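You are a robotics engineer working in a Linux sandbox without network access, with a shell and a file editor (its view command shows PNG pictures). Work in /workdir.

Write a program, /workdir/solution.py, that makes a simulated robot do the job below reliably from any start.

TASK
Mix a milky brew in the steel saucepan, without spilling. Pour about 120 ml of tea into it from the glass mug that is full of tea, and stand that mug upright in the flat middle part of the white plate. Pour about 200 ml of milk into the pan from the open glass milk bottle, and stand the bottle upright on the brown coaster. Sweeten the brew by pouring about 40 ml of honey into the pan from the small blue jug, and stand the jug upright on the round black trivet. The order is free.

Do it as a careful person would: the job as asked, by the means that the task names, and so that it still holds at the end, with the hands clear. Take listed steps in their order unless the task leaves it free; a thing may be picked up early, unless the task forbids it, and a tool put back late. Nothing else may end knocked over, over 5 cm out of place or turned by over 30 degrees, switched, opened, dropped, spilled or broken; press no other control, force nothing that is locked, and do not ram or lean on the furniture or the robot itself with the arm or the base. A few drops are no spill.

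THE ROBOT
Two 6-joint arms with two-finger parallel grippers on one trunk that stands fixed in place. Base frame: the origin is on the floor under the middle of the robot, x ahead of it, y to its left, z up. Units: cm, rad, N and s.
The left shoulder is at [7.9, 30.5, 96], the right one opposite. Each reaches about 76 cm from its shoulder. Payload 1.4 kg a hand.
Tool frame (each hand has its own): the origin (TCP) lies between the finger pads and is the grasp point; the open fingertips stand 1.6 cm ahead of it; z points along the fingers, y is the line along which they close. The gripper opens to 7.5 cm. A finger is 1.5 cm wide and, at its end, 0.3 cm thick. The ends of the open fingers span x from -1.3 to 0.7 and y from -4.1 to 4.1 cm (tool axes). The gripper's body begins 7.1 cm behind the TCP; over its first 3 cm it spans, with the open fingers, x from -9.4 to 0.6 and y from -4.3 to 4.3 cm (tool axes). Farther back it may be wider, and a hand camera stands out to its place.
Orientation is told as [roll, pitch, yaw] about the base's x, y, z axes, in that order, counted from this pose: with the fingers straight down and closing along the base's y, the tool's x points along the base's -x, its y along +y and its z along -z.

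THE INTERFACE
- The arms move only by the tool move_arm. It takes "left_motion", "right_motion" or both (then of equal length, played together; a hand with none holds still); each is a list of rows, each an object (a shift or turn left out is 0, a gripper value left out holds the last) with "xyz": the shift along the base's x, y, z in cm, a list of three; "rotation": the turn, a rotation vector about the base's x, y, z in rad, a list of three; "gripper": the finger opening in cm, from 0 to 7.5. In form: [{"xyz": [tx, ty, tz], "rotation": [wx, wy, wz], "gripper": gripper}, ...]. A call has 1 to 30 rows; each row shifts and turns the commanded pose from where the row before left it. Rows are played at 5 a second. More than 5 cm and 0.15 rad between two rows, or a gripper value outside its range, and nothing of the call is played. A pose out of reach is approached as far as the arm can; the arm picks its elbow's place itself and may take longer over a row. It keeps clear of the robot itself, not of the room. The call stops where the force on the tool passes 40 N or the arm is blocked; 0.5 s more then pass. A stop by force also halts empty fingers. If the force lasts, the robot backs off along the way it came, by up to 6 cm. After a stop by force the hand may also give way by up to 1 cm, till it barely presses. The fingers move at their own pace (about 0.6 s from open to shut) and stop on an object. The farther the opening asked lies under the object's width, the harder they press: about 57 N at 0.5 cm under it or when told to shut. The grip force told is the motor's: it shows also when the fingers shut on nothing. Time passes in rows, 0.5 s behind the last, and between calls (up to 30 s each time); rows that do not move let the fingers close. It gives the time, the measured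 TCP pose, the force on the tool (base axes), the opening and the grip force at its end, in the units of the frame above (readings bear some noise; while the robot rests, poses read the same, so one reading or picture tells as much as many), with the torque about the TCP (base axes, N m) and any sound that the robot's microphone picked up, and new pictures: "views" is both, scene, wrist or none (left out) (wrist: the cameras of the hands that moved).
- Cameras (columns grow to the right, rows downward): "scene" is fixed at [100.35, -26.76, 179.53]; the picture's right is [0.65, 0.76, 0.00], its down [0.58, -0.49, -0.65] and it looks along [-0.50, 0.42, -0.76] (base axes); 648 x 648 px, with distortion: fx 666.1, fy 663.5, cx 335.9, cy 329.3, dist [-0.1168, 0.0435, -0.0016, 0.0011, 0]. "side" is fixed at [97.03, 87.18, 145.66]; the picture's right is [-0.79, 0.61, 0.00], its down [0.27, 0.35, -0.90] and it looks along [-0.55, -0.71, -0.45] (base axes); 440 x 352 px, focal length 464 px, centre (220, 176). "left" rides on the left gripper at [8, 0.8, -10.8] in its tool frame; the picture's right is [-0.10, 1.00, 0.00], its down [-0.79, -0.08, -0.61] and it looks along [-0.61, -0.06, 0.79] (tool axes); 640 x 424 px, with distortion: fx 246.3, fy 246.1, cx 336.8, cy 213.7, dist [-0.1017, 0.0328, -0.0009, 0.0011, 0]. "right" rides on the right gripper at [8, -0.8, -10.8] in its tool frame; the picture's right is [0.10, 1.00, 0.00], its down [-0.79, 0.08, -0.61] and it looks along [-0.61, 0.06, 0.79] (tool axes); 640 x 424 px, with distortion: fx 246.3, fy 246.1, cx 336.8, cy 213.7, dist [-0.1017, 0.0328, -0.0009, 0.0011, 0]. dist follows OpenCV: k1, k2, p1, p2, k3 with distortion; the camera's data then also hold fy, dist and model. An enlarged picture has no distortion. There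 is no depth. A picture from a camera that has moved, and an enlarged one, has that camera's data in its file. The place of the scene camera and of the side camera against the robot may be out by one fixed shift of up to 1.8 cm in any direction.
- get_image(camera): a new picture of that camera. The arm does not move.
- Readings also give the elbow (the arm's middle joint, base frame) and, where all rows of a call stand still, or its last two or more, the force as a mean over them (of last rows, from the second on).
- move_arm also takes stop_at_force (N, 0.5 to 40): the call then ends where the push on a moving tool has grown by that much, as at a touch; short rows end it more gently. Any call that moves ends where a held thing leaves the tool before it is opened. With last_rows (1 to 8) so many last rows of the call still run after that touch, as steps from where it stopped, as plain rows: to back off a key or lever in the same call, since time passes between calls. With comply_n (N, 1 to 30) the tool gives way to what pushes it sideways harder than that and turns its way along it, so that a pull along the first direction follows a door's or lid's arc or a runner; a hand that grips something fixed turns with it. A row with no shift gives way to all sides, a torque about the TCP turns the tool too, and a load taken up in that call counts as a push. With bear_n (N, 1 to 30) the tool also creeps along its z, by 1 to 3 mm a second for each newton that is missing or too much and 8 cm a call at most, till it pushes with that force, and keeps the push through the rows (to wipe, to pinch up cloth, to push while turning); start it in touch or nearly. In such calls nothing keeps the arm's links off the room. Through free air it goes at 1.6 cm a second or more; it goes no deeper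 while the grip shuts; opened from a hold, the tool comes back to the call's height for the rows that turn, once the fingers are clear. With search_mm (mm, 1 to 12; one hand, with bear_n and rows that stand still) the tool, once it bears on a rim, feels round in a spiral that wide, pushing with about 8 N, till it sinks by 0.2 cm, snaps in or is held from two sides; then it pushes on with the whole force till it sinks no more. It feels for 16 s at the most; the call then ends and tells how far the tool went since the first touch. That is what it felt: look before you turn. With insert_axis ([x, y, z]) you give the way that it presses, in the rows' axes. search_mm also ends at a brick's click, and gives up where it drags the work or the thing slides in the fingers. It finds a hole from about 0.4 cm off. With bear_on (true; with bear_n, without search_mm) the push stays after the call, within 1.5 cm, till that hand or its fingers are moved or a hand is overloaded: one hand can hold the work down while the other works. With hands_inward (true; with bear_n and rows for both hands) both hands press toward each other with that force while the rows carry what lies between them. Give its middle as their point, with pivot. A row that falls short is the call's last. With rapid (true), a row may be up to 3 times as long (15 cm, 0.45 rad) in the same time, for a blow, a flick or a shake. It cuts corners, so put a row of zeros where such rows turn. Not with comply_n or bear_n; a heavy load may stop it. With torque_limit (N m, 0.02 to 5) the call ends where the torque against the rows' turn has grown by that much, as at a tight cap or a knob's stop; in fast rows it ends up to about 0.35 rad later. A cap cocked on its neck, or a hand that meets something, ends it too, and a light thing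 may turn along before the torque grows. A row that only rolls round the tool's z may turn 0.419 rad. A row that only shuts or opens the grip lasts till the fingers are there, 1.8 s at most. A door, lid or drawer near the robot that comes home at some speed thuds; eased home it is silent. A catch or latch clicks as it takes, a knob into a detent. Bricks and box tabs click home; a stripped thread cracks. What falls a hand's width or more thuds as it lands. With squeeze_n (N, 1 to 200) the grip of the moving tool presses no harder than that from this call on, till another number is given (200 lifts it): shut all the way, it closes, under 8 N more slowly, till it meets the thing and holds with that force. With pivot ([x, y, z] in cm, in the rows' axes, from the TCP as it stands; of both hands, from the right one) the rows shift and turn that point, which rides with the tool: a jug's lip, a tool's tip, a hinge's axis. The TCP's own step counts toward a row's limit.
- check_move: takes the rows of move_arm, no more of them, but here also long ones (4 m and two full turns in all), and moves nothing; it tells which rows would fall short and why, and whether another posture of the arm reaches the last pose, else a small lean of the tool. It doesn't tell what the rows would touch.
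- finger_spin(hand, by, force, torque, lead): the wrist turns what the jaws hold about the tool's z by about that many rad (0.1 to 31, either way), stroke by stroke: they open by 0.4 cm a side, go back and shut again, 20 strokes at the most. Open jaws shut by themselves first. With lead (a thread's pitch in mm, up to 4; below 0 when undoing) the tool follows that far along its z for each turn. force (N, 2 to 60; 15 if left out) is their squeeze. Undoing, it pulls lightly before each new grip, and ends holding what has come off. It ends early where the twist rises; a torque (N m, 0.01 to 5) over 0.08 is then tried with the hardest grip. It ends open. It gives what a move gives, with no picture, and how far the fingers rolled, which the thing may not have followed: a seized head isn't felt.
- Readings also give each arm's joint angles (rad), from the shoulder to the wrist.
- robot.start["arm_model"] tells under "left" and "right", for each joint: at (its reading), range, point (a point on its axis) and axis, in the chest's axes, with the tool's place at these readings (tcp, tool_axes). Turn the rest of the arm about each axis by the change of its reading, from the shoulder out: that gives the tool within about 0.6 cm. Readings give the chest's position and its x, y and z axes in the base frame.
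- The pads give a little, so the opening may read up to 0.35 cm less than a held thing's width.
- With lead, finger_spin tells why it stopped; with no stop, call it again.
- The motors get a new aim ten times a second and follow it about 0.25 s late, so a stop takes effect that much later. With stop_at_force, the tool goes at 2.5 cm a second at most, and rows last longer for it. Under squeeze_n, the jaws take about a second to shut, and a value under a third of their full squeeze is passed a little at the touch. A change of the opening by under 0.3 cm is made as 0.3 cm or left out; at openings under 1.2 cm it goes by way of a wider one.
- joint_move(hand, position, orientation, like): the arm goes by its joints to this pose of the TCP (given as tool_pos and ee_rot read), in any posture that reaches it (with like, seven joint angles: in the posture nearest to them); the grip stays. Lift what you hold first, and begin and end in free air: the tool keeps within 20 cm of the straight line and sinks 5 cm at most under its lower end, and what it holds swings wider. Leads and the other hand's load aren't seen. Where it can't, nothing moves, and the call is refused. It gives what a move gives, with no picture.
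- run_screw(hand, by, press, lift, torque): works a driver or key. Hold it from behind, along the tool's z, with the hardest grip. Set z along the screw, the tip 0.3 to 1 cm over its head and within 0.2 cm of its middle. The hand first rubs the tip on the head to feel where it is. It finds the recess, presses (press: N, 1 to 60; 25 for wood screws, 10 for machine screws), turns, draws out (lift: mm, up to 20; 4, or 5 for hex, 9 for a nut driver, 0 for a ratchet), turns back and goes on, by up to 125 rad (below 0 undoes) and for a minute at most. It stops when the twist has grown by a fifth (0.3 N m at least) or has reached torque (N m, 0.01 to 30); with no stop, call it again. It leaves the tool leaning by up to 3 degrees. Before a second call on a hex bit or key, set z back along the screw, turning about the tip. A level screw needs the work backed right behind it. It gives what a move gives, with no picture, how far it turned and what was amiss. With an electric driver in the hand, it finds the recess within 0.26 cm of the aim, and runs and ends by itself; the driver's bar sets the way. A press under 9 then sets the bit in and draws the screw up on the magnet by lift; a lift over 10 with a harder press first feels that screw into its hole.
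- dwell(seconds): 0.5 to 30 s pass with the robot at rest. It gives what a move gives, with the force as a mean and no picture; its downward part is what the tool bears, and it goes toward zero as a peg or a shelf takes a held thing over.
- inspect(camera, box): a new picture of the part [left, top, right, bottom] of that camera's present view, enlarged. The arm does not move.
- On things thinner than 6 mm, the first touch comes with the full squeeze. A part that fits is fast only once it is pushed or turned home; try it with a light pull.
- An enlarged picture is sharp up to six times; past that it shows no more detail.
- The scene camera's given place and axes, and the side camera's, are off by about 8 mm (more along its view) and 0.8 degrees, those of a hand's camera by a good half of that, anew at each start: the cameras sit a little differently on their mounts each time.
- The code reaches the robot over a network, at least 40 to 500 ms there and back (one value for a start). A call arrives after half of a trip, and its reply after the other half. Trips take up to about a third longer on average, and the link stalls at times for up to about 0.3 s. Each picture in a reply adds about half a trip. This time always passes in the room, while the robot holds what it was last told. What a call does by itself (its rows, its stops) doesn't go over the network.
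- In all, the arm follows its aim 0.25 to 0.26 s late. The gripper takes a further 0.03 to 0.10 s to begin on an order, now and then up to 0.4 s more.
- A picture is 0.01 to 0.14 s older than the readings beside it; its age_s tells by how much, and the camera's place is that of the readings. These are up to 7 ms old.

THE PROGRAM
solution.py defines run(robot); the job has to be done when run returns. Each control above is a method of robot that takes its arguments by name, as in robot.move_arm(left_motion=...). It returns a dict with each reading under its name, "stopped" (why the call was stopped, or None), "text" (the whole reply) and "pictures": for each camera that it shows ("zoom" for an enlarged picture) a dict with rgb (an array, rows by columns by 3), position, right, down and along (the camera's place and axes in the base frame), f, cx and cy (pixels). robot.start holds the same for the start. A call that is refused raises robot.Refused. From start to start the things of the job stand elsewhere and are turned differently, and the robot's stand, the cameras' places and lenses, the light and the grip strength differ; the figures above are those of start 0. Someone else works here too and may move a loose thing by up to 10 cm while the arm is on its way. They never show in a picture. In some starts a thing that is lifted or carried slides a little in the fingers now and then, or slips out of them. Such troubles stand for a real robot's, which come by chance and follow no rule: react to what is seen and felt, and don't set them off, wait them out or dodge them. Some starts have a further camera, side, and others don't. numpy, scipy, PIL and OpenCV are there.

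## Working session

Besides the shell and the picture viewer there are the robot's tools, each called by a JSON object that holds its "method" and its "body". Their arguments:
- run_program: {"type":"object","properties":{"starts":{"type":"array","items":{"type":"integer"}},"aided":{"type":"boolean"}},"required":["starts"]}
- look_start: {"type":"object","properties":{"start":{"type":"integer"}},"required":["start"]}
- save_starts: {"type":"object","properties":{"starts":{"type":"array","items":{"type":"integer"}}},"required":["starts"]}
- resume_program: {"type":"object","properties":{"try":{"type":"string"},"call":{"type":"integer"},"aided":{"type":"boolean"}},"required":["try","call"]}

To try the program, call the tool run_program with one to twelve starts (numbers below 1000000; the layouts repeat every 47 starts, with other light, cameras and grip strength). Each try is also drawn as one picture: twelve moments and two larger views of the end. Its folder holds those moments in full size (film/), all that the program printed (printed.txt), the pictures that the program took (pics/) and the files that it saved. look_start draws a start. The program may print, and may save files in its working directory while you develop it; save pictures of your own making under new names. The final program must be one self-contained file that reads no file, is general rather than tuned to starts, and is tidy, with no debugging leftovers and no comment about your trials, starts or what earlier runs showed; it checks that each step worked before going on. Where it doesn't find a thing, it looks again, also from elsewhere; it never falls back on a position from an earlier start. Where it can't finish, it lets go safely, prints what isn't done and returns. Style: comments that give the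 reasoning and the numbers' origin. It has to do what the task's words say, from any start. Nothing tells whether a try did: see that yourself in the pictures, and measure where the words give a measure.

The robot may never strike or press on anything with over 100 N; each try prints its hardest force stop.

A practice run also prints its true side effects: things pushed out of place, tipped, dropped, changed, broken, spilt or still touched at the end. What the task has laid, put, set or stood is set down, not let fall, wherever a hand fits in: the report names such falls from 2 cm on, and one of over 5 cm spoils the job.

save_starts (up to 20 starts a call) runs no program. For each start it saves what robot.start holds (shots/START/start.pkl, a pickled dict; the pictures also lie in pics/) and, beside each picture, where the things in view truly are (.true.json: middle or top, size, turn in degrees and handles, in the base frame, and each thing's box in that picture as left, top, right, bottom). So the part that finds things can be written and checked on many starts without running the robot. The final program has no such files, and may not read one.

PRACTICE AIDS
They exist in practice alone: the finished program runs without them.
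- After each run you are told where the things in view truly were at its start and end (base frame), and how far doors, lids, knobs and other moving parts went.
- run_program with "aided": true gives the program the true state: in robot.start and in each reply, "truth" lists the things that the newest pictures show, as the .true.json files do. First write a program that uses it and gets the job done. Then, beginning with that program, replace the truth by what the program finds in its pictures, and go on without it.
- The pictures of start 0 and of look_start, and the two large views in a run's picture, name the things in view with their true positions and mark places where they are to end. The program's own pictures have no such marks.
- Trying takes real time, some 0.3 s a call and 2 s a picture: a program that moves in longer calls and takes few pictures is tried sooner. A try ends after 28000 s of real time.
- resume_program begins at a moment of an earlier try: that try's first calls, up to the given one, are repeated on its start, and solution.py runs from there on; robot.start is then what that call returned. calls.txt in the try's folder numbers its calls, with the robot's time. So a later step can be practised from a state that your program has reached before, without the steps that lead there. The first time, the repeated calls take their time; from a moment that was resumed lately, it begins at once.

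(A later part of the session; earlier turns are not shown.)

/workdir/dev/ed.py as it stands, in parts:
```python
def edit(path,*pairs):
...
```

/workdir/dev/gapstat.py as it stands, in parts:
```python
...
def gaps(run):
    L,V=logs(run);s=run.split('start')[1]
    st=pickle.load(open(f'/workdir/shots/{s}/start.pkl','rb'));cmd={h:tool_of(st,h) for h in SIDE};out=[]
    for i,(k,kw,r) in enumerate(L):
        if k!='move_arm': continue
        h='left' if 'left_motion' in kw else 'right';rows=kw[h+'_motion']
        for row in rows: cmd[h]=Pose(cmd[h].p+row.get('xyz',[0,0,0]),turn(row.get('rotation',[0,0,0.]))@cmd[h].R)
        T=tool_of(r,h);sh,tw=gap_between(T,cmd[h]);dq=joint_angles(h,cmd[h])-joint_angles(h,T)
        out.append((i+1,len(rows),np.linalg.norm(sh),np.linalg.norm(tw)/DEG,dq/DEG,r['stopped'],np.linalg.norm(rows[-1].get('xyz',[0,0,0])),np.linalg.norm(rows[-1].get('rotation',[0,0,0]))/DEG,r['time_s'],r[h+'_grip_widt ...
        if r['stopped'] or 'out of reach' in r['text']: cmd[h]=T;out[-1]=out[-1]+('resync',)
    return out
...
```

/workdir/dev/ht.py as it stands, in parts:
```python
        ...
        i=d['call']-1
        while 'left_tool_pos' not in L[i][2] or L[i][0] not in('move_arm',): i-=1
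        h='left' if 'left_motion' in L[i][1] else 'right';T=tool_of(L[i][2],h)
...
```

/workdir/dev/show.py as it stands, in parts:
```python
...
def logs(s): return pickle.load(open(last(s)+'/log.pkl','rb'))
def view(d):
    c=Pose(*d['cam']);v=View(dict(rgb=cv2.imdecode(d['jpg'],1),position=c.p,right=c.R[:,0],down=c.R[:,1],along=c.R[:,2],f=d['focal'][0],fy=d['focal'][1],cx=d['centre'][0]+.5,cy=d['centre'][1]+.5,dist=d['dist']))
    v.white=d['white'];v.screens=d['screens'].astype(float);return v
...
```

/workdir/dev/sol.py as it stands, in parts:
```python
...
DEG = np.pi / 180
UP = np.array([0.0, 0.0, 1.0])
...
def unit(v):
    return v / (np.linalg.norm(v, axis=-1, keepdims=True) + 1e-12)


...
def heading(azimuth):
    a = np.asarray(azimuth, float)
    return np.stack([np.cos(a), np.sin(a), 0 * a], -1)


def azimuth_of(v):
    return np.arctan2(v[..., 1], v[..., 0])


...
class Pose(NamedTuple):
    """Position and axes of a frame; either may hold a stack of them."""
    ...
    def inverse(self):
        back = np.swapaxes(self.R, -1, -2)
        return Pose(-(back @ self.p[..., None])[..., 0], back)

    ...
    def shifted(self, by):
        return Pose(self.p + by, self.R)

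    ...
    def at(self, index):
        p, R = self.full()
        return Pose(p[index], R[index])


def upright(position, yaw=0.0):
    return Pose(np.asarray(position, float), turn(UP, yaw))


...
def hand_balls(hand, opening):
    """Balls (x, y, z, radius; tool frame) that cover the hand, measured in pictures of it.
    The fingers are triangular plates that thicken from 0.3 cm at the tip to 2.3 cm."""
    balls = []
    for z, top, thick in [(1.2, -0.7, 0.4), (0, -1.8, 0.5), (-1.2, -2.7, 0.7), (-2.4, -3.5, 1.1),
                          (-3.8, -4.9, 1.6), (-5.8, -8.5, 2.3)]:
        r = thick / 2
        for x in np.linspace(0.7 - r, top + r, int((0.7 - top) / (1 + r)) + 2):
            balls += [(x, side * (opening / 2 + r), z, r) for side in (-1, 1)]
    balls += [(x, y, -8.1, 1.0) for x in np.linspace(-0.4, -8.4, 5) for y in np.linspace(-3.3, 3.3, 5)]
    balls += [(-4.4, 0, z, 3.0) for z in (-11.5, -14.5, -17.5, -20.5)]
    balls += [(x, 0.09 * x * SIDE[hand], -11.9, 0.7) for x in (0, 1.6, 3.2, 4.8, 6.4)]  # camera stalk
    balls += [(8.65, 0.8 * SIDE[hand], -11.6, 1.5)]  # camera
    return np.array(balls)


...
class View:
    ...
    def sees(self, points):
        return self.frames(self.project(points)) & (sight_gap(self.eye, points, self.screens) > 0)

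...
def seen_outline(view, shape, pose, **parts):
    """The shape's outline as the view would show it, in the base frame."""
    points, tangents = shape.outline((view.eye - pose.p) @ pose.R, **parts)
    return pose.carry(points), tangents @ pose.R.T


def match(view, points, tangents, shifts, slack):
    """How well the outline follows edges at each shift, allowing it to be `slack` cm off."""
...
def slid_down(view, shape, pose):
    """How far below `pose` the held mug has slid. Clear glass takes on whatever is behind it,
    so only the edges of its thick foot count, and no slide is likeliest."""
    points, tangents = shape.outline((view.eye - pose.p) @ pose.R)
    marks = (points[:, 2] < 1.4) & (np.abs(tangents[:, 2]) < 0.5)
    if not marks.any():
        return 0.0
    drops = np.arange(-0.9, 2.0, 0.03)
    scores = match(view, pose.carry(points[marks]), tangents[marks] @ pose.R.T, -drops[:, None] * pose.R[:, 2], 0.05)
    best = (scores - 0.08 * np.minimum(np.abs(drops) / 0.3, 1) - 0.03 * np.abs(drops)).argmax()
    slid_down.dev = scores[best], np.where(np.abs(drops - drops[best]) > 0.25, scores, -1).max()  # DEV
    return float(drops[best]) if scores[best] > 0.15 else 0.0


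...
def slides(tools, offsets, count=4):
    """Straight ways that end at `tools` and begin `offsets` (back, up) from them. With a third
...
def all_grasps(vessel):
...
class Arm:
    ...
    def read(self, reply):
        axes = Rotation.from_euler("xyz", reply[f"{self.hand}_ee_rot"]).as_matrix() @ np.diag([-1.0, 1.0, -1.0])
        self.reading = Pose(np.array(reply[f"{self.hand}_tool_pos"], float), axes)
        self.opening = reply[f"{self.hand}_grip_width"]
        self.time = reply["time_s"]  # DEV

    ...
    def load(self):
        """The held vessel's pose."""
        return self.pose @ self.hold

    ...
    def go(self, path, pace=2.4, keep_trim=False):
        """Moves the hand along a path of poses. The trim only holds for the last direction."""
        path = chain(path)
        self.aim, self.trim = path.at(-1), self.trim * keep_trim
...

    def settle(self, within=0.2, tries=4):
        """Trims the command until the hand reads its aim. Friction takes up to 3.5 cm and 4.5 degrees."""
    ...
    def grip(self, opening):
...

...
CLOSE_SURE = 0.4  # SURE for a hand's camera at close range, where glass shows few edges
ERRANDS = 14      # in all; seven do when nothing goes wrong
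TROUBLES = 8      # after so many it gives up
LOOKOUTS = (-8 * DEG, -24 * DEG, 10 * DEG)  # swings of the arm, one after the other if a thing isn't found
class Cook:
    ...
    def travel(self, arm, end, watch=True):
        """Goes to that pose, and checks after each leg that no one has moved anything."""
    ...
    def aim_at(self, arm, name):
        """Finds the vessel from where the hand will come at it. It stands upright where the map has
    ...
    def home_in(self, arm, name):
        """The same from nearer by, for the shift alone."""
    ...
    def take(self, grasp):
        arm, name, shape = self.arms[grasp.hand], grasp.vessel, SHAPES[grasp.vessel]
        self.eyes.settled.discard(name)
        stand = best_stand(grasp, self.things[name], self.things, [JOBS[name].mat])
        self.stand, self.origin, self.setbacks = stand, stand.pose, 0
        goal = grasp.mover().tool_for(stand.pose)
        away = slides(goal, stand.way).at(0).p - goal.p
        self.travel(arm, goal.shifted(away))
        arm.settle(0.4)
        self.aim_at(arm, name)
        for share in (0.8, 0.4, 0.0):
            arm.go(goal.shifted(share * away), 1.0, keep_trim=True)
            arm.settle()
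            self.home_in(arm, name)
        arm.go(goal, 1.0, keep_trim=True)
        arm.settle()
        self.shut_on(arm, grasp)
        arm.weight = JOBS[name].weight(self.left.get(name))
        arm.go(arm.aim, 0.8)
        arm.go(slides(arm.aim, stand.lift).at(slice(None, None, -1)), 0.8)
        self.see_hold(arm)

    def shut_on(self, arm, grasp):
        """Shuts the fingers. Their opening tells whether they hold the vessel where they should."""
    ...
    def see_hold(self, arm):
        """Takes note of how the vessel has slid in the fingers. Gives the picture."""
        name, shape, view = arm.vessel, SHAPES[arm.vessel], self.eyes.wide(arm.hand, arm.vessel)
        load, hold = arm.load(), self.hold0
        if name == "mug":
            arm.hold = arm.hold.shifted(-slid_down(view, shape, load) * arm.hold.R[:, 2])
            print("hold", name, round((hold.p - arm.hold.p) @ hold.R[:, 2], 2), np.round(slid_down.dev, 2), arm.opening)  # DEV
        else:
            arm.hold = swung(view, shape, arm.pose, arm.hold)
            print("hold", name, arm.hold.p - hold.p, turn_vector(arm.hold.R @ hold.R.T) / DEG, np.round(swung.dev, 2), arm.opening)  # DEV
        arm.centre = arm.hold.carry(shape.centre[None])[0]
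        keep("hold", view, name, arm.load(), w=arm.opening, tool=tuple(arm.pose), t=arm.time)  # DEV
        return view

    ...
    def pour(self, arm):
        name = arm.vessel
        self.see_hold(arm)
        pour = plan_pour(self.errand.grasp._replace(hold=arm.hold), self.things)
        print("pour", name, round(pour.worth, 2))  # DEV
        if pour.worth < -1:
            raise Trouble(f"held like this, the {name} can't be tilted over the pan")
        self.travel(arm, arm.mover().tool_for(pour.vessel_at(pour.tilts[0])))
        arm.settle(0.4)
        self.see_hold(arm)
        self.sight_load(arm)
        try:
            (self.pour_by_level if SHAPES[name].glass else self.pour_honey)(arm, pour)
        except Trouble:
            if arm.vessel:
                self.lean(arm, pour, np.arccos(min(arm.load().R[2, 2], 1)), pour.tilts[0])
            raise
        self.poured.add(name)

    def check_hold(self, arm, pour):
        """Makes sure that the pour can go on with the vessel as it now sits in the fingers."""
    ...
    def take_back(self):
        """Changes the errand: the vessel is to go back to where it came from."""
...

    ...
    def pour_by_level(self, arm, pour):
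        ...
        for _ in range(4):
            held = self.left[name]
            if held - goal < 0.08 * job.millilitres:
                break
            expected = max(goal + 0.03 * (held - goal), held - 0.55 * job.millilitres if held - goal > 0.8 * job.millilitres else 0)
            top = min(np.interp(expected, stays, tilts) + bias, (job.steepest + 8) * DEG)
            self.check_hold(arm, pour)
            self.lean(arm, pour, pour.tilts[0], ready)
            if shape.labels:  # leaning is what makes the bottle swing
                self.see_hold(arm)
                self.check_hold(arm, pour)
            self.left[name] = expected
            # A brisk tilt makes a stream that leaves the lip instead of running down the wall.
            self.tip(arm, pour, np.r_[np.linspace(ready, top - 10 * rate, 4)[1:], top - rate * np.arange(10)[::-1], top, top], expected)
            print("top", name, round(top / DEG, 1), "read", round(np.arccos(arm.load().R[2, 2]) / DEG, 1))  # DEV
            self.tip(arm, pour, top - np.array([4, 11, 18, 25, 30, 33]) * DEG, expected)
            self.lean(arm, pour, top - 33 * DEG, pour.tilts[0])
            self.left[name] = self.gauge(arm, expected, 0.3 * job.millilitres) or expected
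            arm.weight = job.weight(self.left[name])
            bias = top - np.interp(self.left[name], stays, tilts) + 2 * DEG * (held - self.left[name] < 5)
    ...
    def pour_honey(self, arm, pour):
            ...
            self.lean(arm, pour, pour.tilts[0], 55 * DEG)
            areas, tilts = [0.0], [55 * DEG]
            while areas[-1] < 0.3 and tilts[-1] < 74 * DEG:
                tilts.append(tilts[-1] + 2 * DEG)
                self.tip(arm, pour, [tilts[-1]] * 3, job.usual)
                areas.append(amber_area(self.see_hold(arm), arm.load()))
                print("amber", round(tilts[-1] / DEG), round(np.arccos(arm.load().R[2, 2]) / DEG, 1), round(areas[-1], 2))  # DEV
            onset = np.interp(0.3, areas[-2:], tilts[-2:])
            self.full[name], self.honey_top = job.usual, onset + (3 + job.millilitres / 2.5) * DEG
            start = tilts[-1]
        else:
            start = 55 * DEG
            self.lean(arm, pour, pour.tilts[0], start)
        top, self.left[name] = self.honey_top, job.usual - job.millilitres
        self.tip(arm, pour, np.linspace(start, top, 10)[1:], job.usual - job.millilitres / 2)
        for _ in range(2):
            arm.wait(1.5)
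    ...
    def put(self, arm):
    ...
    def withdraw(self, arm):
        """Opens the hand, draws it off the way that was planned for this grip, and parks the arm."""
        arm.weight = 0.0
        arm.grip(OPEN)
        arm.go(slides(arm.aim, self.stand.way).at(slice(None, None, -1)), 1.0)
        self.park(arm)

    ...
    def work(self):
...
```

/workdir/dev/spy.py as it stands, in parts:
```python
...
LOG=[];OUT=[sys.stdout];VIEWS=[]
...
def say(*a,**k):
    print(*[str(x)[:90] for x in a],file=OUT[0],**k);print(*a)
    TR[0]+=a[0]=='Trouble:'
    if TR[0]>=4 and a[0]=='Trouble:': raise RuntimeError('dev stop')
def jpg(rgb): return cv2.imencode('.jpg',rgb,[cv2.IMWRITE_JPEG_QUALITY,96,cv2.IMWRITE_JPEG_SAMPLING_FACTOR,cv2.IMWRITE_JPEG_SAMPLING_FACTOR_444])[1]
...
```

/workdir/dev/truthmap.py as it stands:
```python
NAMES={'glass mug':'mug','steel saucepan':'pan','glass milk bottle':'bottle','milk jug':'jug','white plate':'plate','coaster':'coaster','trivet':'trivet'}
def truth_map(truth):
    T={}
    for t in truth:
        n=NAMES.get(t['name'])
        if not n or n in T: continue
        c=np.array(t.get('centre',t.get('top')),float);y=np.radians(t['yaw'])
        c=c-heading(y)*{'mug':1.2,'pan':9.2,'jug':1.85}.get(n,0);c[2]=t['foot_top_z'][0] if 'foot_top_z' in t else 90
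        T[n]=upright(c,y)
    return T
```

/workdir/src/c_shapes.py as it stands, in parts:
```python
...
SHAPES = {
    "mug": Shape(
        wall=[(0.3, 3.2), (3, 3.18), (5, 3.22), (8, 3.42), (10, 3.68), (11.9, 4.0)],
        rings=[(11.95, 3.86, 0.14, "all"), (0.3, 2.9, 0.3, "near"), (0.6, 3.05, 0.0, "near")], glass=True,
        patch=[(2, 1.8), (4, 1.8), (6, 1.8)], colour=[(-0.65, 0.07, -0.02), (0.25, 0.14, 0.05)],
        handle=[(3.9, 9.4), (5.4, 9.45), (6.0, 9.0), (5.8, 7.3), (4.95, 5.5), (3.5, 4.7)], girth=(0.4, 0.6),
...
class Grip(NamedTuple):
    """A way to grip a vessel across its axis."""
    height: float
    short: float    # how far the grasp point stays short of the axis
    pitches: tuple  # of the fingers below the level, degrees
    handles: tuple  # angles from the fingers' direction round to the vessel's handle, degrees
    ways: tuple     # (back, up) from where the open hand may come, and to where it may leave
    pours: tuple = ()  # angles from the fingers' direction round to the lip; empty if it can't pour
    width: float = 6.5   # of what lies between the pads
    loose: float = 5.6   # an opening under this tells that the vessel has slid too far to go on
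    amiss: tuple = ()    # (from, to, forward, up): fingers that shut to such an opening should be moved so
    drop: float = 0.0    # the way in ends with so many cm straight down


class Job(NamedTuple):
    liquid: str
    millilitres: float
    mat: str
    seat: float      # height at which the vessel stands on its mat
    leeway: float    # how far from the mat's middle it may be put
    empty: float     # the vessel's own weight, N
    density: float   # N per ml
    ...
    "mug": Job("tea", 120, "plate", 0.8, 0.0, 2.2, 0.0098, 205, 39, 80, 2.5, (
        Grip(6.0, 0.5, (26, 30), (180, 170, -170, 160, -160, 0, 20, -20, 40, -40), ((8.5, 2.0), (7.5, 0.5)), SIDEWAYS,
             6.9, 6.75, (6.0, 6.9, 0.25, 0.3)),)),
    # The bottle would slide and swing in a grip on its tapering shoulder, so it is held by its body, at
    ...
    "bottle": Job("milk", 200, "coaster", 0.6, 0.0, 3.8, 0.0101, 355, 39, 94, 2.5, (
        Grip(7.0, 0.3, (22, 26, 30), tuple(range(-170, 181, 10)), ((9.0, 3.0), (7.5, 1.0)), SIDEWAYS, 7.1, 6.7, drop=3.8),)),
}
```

View /workdir/viz/m.png

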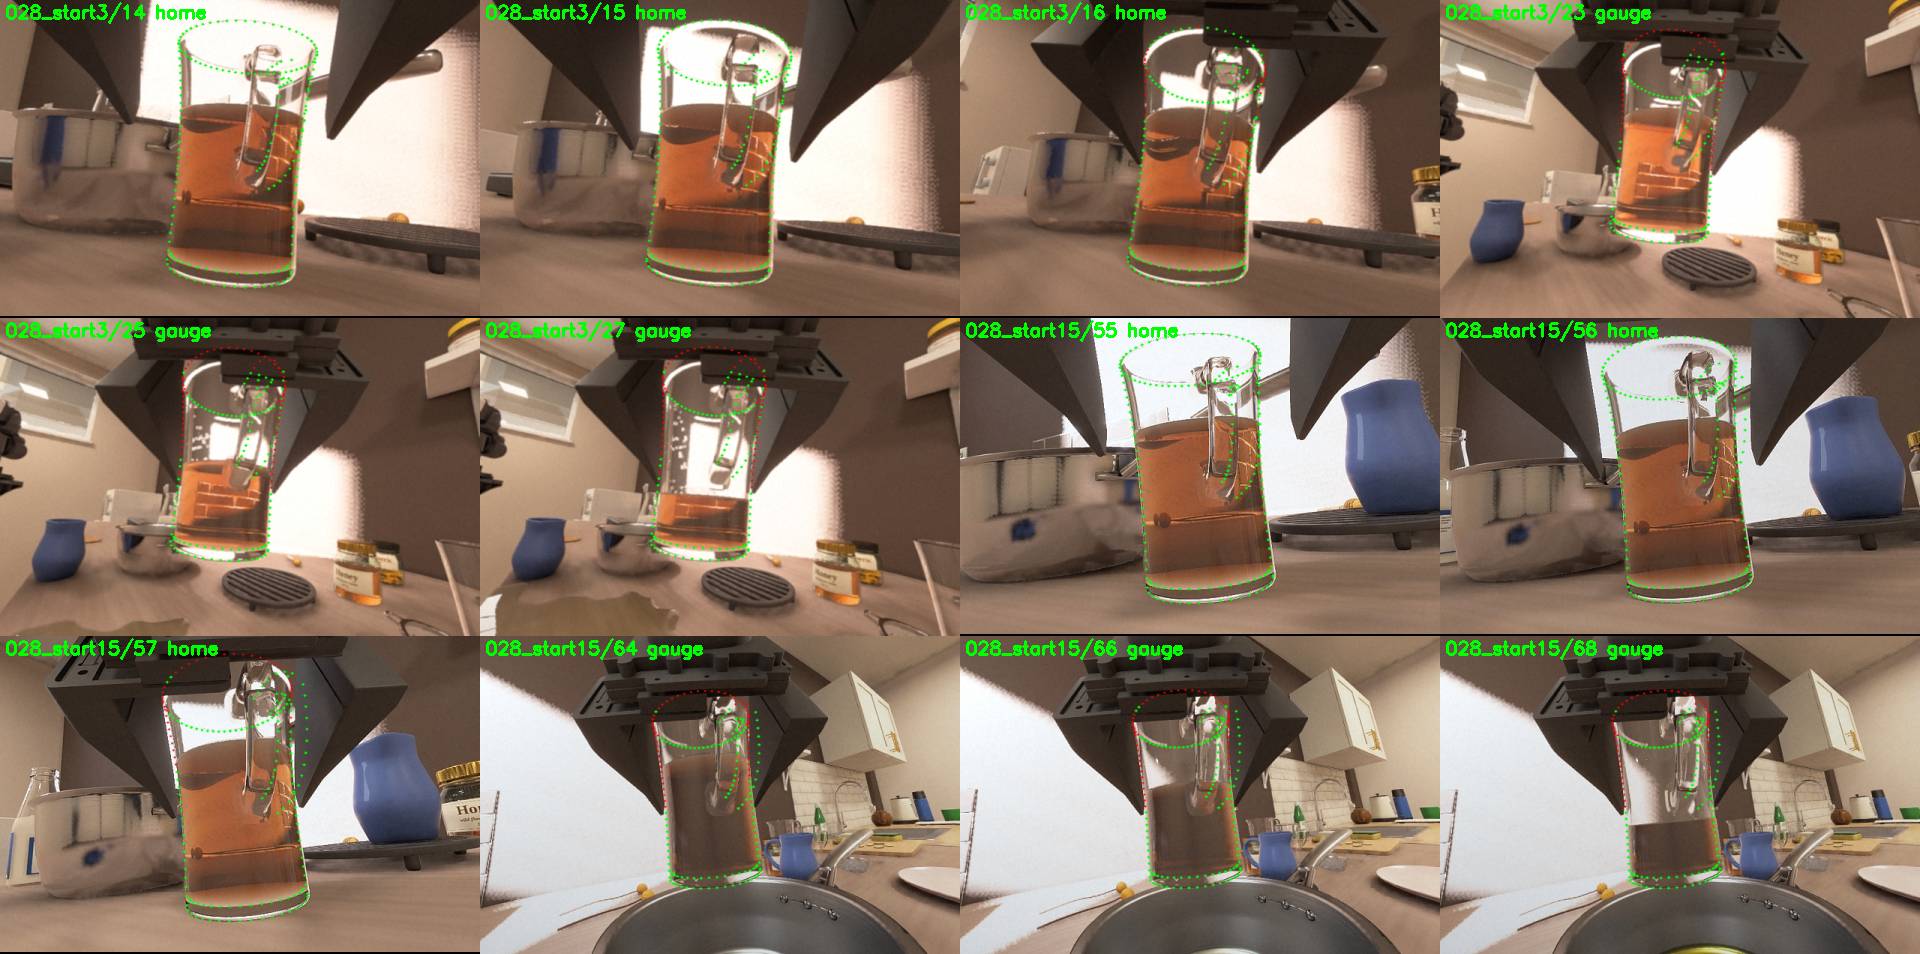

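```bash
cd /workdir/dev; export OMP_NUM_THREADS=1 OPENBLAS_NUM_THREADS=1; cat > t30.py <<'E'
from show import *
import os
exec(open('truthmap.py').read())
def tool_of(r,h): return Pose(np.array(r[h+'_tool_pos']),Rotation.from_euler('xyz',r[h+'_ee_rot']).as_matrix()@np.diag([-1.,1,-1]))
# mug: true slide (forward, up) by opening, upright views only
for s in sorted(os.listdir('../runs')):
    if s[:3]<'024': continue
    try: L,V=logs(s)
    except Exception: continue
    out=[];base=None
    for j,d in enumerate(V):
        if d['tag']!='hold' or d['name']!='mug': continue
        i=d['call']-1
        while L[i][0]!='move_arm': i-=1
        h='left' if 'left_motion' in L[i][1] else 'right';T=tool_of(L[i][2],h)
        t=[t for t in L[d['call']-1][2].get('truth') or [] if NAMES.get(t['name'])=='mug']
        if not t: continue
        t=t[0];c=np.array(t['centre'])-1.2*heading(np.radians(t['yaw']));f=heading(azimuth_of(T.R[:,2]));true=np.array([(c-T.p)@f,(c-T.p)[2]])
        if L[i][1][h+'_motion'][0].get('gripper')==0: base=true;out.append(f"|| {d['w']} p{np.degrees(np.arcsin(-T.R[2,2])):.0f}");w=d['w']
        elif base is not None and abs(d['w']-w)>0.04: w=d['w'];out.append(f"{w}:{(true-base)[0]:.1f},{(true-base)[1]:.1f},t{t['tilt']}")
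    if any(':' in o for o in out): print(s,*out)
E
python3 t30.py
```

```text
025_start0 || 7.11 p30 6.92:0.7,0.3,t44
025_start4 || 7.02 p24 6.87:-0.4,0.3,t2 6.83:-0.2,0.3,t2 6.73:0.1,0.3,t41
025_start8 || 7.12 p32 6.95:-0.3,0.1,t2 6.87:0.0,-0.5,t43 6.73:0.1,0.1,t2
026_start0 || 6.75 p23 6.61:0.6,-0.5,t20 6.47:0.9,-0.3,t22
027_start10 || 6.99 p23 6.94:0.4,-0.4,t40
027_start4 || 7.07 p23 7.0:-0.2,0.3,t4 6.89:-0.0,0.1,t1
027_start8 || 7.34 p32 7.0:-0.3,-0.0,t1 6.72:0.4,0.1,t4
028_start12 || 7.19 p31 6.94:0.3,0.3,t2
028_start14 || 7.21 p31 7.02:0.4,-0.2,t3 6.89:0.2,0.1,t4 6.72:0.6,0.3,t6 || 6.94 p29 6.75:0.3,-0.1,t1 6.67:0.5,0.6,t4
028_start16 || 7.13 p30 6.94:0.4,0.1,t2
```

```bash
cd /workdir/dev; export OMP_NUM_THREADS=1 OPENBLAS_NUM_THREADS=1; cat > t31.py <<'E'
from show import *
import os
sh=SHAPES['mug'];F=np.arange(-0.6,2.2,0.1);H=np.arange(4.6,7.4,0.05);rows=[]
for s in sorted(os.listdir('../runs')):
    if s[:3]<'025': continue
    try: L,V=logs(s)
    except Exception: continue
    groups={};k=0;last=None
    for j,d in enumerate(V):
        if d['tag']!='hold' or d['name']!='mug' or 'tool' not in d: continue
        v=view(d);tool=Pose(*d['tool']);load=Pose(*d['pose'])
        if last is None or abs(d['w']-last)>0.03: k+=1
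        last=d['w']
        up=load.R[:,2];fw=unit(tool.R[:,2]-up*(tool.R[:,2]@up))
        S=np.zeros((len(F),len(H)))
        for a,f in enumerate(F):
            p=Pose(tool.p+f*fw-6*up,load.R);P,Tn=seen_outline(v,sh,p,details=False);ok=v.sees(P)
            S[a]=match(v,P[ok],Tn[ok],-(H-6)[:,None]*up,0.06)
        groups.setdefault(k,[]).append((S,d['w'],np.degrees(np.arcsin(-tool.R[:,2]@up)),(load.p-tool.p)@fw,(tool.p-load.p)@up))
    for g in groups.values():
        S=np.mean([x[0] for x in g],0);a,b=np.unravel_index(S.argmax(),S.shape)
        each=np.array([np.unravel_index(x[0].argmax(),S.shape) for x in g])
        print(s,f"n{len(g)} w {g[0][1]} p{g[0][2]:.0f} seen f {F[a]:.1f} h {H[b]:.2f} ({S.max():.2f}) model f {g[-1][3]:.1f} h {g[-1][4]:.2f}",'each f',' '.join(f'{F[i]:.1f}' for i in each[:8,0]),flush=True)
E
python3 t31.py
```

```text
025_start0 n7 w 7.11 p25 seen f 0.7 h 6.00 (0.42) model f 0.4 h 5.90 each f 0.9 0.9 0.9 0.9 0.9 0.6 0.7
025_start0 n1 w 6.92 p25 seen f 0.5 h 5.50 (0.50) model f 0.4 h 5.45 each f 0.5
025_start0 n3 w 6.89 p25 seen f 0.7 h 5.70 (0.45) model f 0.4 h 5.60 each f 0.7 0.7 1.2
025_start10 n13 w 6.86 p27 seen f 0.6 h 5.60 (0.41) model f 0.5 h 5.52 each f 0.9 0.9 0.9 1.0 0.6 0.5 0.6 0.6
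025_start4 n3 w 7.02 p26 seen f 0.3 h 5.95 (0.50) model f 0.5 h 6.02 each f 0.6 0.3 0.3
025_start4 n3 w 6.87 p26 seen f 0.7 h 5.90 (0.53) model f 0.5 h 5.81 each f 0.6 0.6 0.7
025_start4 n1 w 6.83 p26 seen f 0.7 h 5.90 (0.55) model f 0.5 h 5.84 each f 0.7
025_start4 n4 w 6.73 p26 seen f 1.1 h 5.65 (0.44) model f 0.5 h 5.48 each f 1.2 0.6 0.5 1.3
025_start6 n12 w 7.1 p26 seen f 0.6 h 6.00 (0.42) model f 0.4 h 5.94 each f 0.3 0.3 0.2 0.6 0.6 0.6 0.6 0.8
025_start8 n3 w 7.12 p30 seen f 1.0 h 6.15 (0.45) model f 0.5 h 5.85 each f 1.7 1.0 1.0
025_start8 n4 w 6.95 p30 seen f 0.6 h 5.85 (0.41) model f 0.5 h 5.82 each f 0.4 0.6 0.6 1.1
025_start8 n3 w 6.87 p30 seen f 0.7 h 5.85 (0.47) model f 0.5 h 5.76 each f 0.6 0.8 0.8
025_start8 n1 w 6.73 p30 seen f 1.0 h 5.80 (0.43) model f 0.5 h 5.61 each f 1.0
026_start0 n3 w 6.75 p21 seen f 1.5 h 7.20 (0.25) model f -0.6 h 6.84 each f 1.9 1.5 1.6
026_start0 n3 w 6.61 p21 seen f 1.9 h 7.40 (0.22) model f -0.6 h 6.33 each f 1.9 0.5 1.8
026_start0 n4 w 6.47 p21 seen f 1.6 h 7.20 (0.22) model f -0.6 h 6.21 each f 1.6 1.9 1.6 1.6
026_start1 n13 w 7.04 p25 seen f 0.9 h 6.15 (0.34) model f 0.2 h 5.91 each f 0.8 1.0 0.9 1.6 1.3 0.9 0.9 0.8
026_start1 n4 w 6.8 p25 seen f 0.7 h 5.60 (0.37) model f 0.5 h 5.54 each f 0.7 0.7 0.7 0.6
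027_start0 n11 w 6.94 p30 seen f 0.6 h 5.85 (0.44) model f 0.5 h 5.79 each f 0.8 0.4 0.5 0.2 0.1 0.6 0.2 0.2
027_start10 n18 w 6.99 p26 seen f -0.2 h 5.40 (0.29) model f 0.6 h 5.60 each f 1.5 0.1 1.7 1.7 1.6 0.9 2.1 -0.2
027_start4 n8 w 7.07 p26 seen f 0.3 h 6.05 (0.49) model f 0.4 h 6.06 each f 0.1 0.1 0.1 0.3 0.2 0.3 0.2 0.4
027_start4 n4 w 7.0 p26 seen f 2.1 h 6.40 (0.35) model f 0.4 h 5.91 each f 2.1 0.8 0.2 0.2
027_start4 n1 w 6.89 p26 seen f 0.6 h 5.50 (0.49) model f 0.4 h 5.43 each f 0.6
027_start53 n11 w 7.08 p26 seen f 0.1 h 5.80 (0.42) model f 0.5 h 6.01 each f 0.7 -0.2 -0.3 0.1 0.1 0.1 0.1 -0.0
027_start8 n10 w 7.34 p29 seen f 0.7 h 6.55 (0.42) model f 0.2 h 6.32 each f 1.3 1.2 1.2 0.5 0.7 1.8 0.7 2.0
027_start8 n2 w 7.0 p29 seen f 1.0 h 6.55 (0.47) model f 0.2 h 6.17 each f 1.0 1.0
027_start8 n1 w 6.72 p29 seen f 0.9 h 6.05 (0.44) model f 0.2 h 5.78 each f 0.9
028_start1 n10 w 7.18 p25 seen f 0.7 h 6.60 (0.43) model f 0.3 h 6.37 each f 0.7 0.7 0.7 0.7 0.6 0.7 0.7 0.7
028_start12 n3 w 7.19 p26 seen f 0.3 h 5.90 (0.47) model f 0.5 h 6.02 each f 0.7 0.3 0.3
028_start12 n6 w 6.94 p26 seen f 0.8 h 5.35 (0.40) model f 0.5 h 5.81 each f 0.7 0.8 0.7 0.7 0.7 0.9
028_start14 n1 w 7.21 p26 seen f 0.8 h 6.00 (0.50) model f 0.5 h 5.91 each f 0.8
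028_start14 n2 w 7.02 p26 seen f 1.3 h 6.10 (0.41) model f 0.5 h 5.76 each f 1.3 0.9
028_start14 n3 w 6.89 p26 seen f 0.9 h 5.75 (0.50) model f 0.5 h 5.64 each f 0.8 0.9 0.9
028_start14 n3 w 6.72 p26 seen f 0.8 h 5.50 (0.50) model f 0.5 h 5.46 each f 0.8 0.8 0.7
028_start14 n1 w 6.94 p27 seen f 0.8 h 5.65 (0.42) model f 0.7 h 5.60 each f 0.8
028_start14 n2 w 6.75 p27 seen f 0.6 h 4.85 (0.45) model f 0.7 h 5.42 each f 0.6 0.6
028_start14 n1 w 6.67 p27 seen f 1.1 h 5.35 (0.46) model f 0.7 h 5.21 each f 1.1
028_start15 n9 w 7.07 p26 seen f 0.2 h 5.75 (0.43) model f 0.5 h 5.91 each f 0.2 0.1 0.1 0.3 0.2 0.3 0.2 0.2
028_start16 n6 w 7.13 p26 seen f 0.3 h 5.85 (0.45) model f 0.6 h 5.94 each f 0.3 0.3 0.3 0.3 0.3 0.3
028_start16 n3 w 6.94 p26 seen f 0.7 h 5.75 (0.39) model f 0.6 h 5.73 each f 0.7 0.7 -0.3
028_start17 n9 w 6.95 p26 seen f 0.5 h 5.90 (0.39) model f 0.6 h 6.02 each f 0.6 0.6 0.6 0.5 0.5 -0.0 0.3 0.4
028_start3 n9 w 6.77 p27 seen f 1.2 h 5.45 (0.50) model f 0.5 h 5.21 each f 1.6 1.0 0.9 1.2 0.9 1.2 1.2 1.2
028_start8 n9 w 7.38 p30 seen f 0.7 h 6.10 (0.51) model f 0.4 h 6.44 each f 1.5 0.8 0.8 0.7 0.8 0.7 0.7 0.7
```

```bash
cd /workdir/dev; export OMP_NUM_THREADS=1 OPENBLAS_NUM_THREADS=1; python3 - <<'E'
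from ed import edit
edit('c_shapes.py',
("""    drop: float = 0.0    # the way in ends with so many cm straight down
""","""    drop: float = 0.0    # the way in ends with so many cm straight down
    tells: tuple = ((0, -9, 0),)  # (opening, short, height): the least `short` and `height` that an opening goes with

    def mended(self, hold, opening):
        \"\"\"The vessel's pose in the tool frame, slid as far as the opening tells that it must have.\"\"\"
        tool, (openings, shorts, heights) = hold.inverse(), np.transpose(self.tells)
        back = -unit(tool.R[:, 2] * [1, 1, 0])
        lack = np.interp(opening, openings, shorts) - tool.p @ back, np.interp(opening, openings, heights) - tool.p[2]
        return tool.shifted(np.maximum(lack, 0) @ [back, UP]).inverse()
"""),
("6.9, 6.75, (6.0, 6.9, 0.25, 0.3)),)),","6.9, 6.75, (6.0, 6.9, 0.25, 0.3), tells=((6.45, 1.5, 0), (7.05, 0.5, 0), (7.5, -0.3, 0))),)),"),
("SIDEWAYS, 7.1, 6.7, drop=3.8),)),","""SIDEWAYS,
             6.9, 6.5, drop=3.8, tells=((5.0, -9, 13.7), (6.45, -9, 10.7), (6.7, -9, 9.2), (6.8, -9, 0))),)),"""))
edit('g_cook.py',
("        away = slides(goal, stand.way).at(0).p - goal.p\n","        self.shut_on(arm, grasp)\n","""        above = goal.shifted(grasp.grip.drop * UP)
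        away = slides(above, stand.way).at(0).p - above.p
        self.travel(arm, above.shifted(away))
        arm.settle(0.4)
        self.aim_at(arm, name)
        stops = [(above.shifted(share * away), 0.2) for share in (0.8, 0.4, 0.0)]
        stops += [(goal.shifted(share * grasp.grip.drop * UP), 0.12) for share in (0.8, 0.4, 0.0) if grasp.grip.drop]
        for stop, within in stops:
            arm.go(stop, 1.0, keep_trim=True)
            arm.settle(within)
            self.home_in(arm, name)
        arm.go(goal, 1.0, keep_trim=True)
        arm.settle()
"""),
("""        load, hold = arm.load(), self.hold0
        if name == "mug":
            arm.hold = arm.hold.shifted(-slid_down(view, shape, load) * arm.hold.R[:, 2])
""","""        arm.hold = self.errand.grasp.grip.mended(arm.hold, arm.opening)
        hold = self.hold0  # DEV
        if shape.glass:
            arm.hold = arm.hold.shifted(-slid_down(view, shape, arm.load()) * arm.hold.R[:, 2])
"""),
("""        if pour.worth < -1:
""","""        if pour.worth < -1:
            self.take_back()
"""),
("""            if shape.labels:  # leaning is what makes the bottle swing
                self.see_hold(arm)
                self.check_hold(arm, pour)
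""",""),
("onset + (3 + job.millilitres / 2.5) * DEG","onset + (1 + job.millilitres / 2.5) * DEG"),
("""        arm.go(slides(arm.aim, self.stand.way).at(slice(None, None, -1)), 1.0)
""","""        above = arm.aim.shifted(self.errand.grasp.grip.drop * UP)
        arm.go(slides(above, self.stand.way).at(slice(None, None, -1)), 1.0)
"""),
("ERRANDS = 14 ","ERRANDS = 16 "),("TROUBLES = 8  ","TROUBLES = 12 "))
edit('d_x.py',
("""    \"\"\"How far below `pose` the held mug has slid. Clear glass takes on whatever is behind it,
    so only the edges of its thick foot count, and no slide is likeliest.\"\"\"
""","""    \"\"\"How far below `pose` the held mug or bottle has slid. Clear glass takes on whatever is behind
    it, so only the edges of its thick foot and of its labels count, and no slide is likeliest.\"\"\"
"""),
("marks = (points[:, 2] < 1.4) & (np.abs(tangents[:, 2]) < 0.5)","marks = (points[:, 2] < (8.0 if shape.labels else 1.4)) & (np.abs(tangents[:, 2]) < 0.5)"))
E
cat > p13.py <<'E'

CAL=__CAL__
def main(robot):
    key=np.r_[robot.start['left_tool_pos'],robot.start['pictures']['scene']['position']]
    plan=next(v for p,v in CAL if np.abs(np.array(p)-key).max()<0.15)
    global plan_pour
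    real=plan_pour
    def off(g,T):
        SHAPES['pan2']=SHAPES['pan']
        try: return max((real(g,dict(T,pan2=T['pan'],pan=upright(T['pan'].p+d,0))) for d in ([-10,20,0],[-8,-34,0],[-16,0,0])),key=lambda P:P.worth)
        finally: del SHAPES['pan2']
    C=Cook(robot);u=C.unfinished
    for v in plan:
        if v[0]=='*': plan_pour=off;v=v[1:];C.unfinished=lambda:[v] if v not in C.poured else [];C.put=(lambda put:lambda arm:put(arm) if v not in C.poured else 1/0)(C.put)
        else: C.unfinished=lambda:[n for n in u() if n==v]
        try: C.work()
        except ZeroDivisionError: say('CAL',v);break
        C.begin=lambda:None
    say('t',round(max(a.time for a in C.arms.values())),'calls',len(LOG))
E
cat > mkcal.py <<'E'
import pickle,sys,numpy as np
plan=eval(sys.argv[1]);out=[]
for s,v in plan.items():
    st=pickle.load(open(f'/workdir/shots/{s}/start.pkl','rb'));out.append((np.r_[st['left_tool_pos'],st['pictures']['scene']['position']].round(2).tolist(),v))
open('p13x.py','w').write(open('p13.py').read().replace('__CAL__',repr(out)))
E
python3 mkcal.py "{1:['bottle','*mug'],8:['bottle','*mug'],12:['bottle','*mug'],14:['bottle','*jug'],15:['bottle','*jug'],16:['bottle','*mug'],20:['bottle','*jug'],21:['bottle','*mug'],22:['bottle','*jug'],23:['bottle','*jug'],24:['*bottle'],27:['*bottle']}"
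sed -i 's/if TR\[0\]>=4/if TR[0]>=7/' spy.py; ./build.sh spy.py p13x.py; python3 -c "
from sol import *
g=all_grasps('bottle')[0];print(g.grip.mended(g.hold,6.9).inverse().p,g.grip.mended(g.hold,6.3).inverse().p)
g=all_grasps('mug')[0];print(g.grip.mended(g.hold,7.2).inverse().p,g.grip.mended(g.hold,6.7).inverse().p)
g=all_grasps('jug')[0];print(g.hold.inverse().p,g.grip.mended(g.hold,6.0).inverse().p)"; grep -c . ../solution.py
```

```text
[ 0.29544233 -0.05209445  7.        ] [ 0.29544233 -0.05209445 11.01034483]
[5.000000e-01 6.123234e-17 6.000000e+00] [1.08333333e+00 1.32670070e-16 6.00000000e+00]
[-0.85 -0.    8.9 ] [-0.85 -0.    8.9 ]
1769
```

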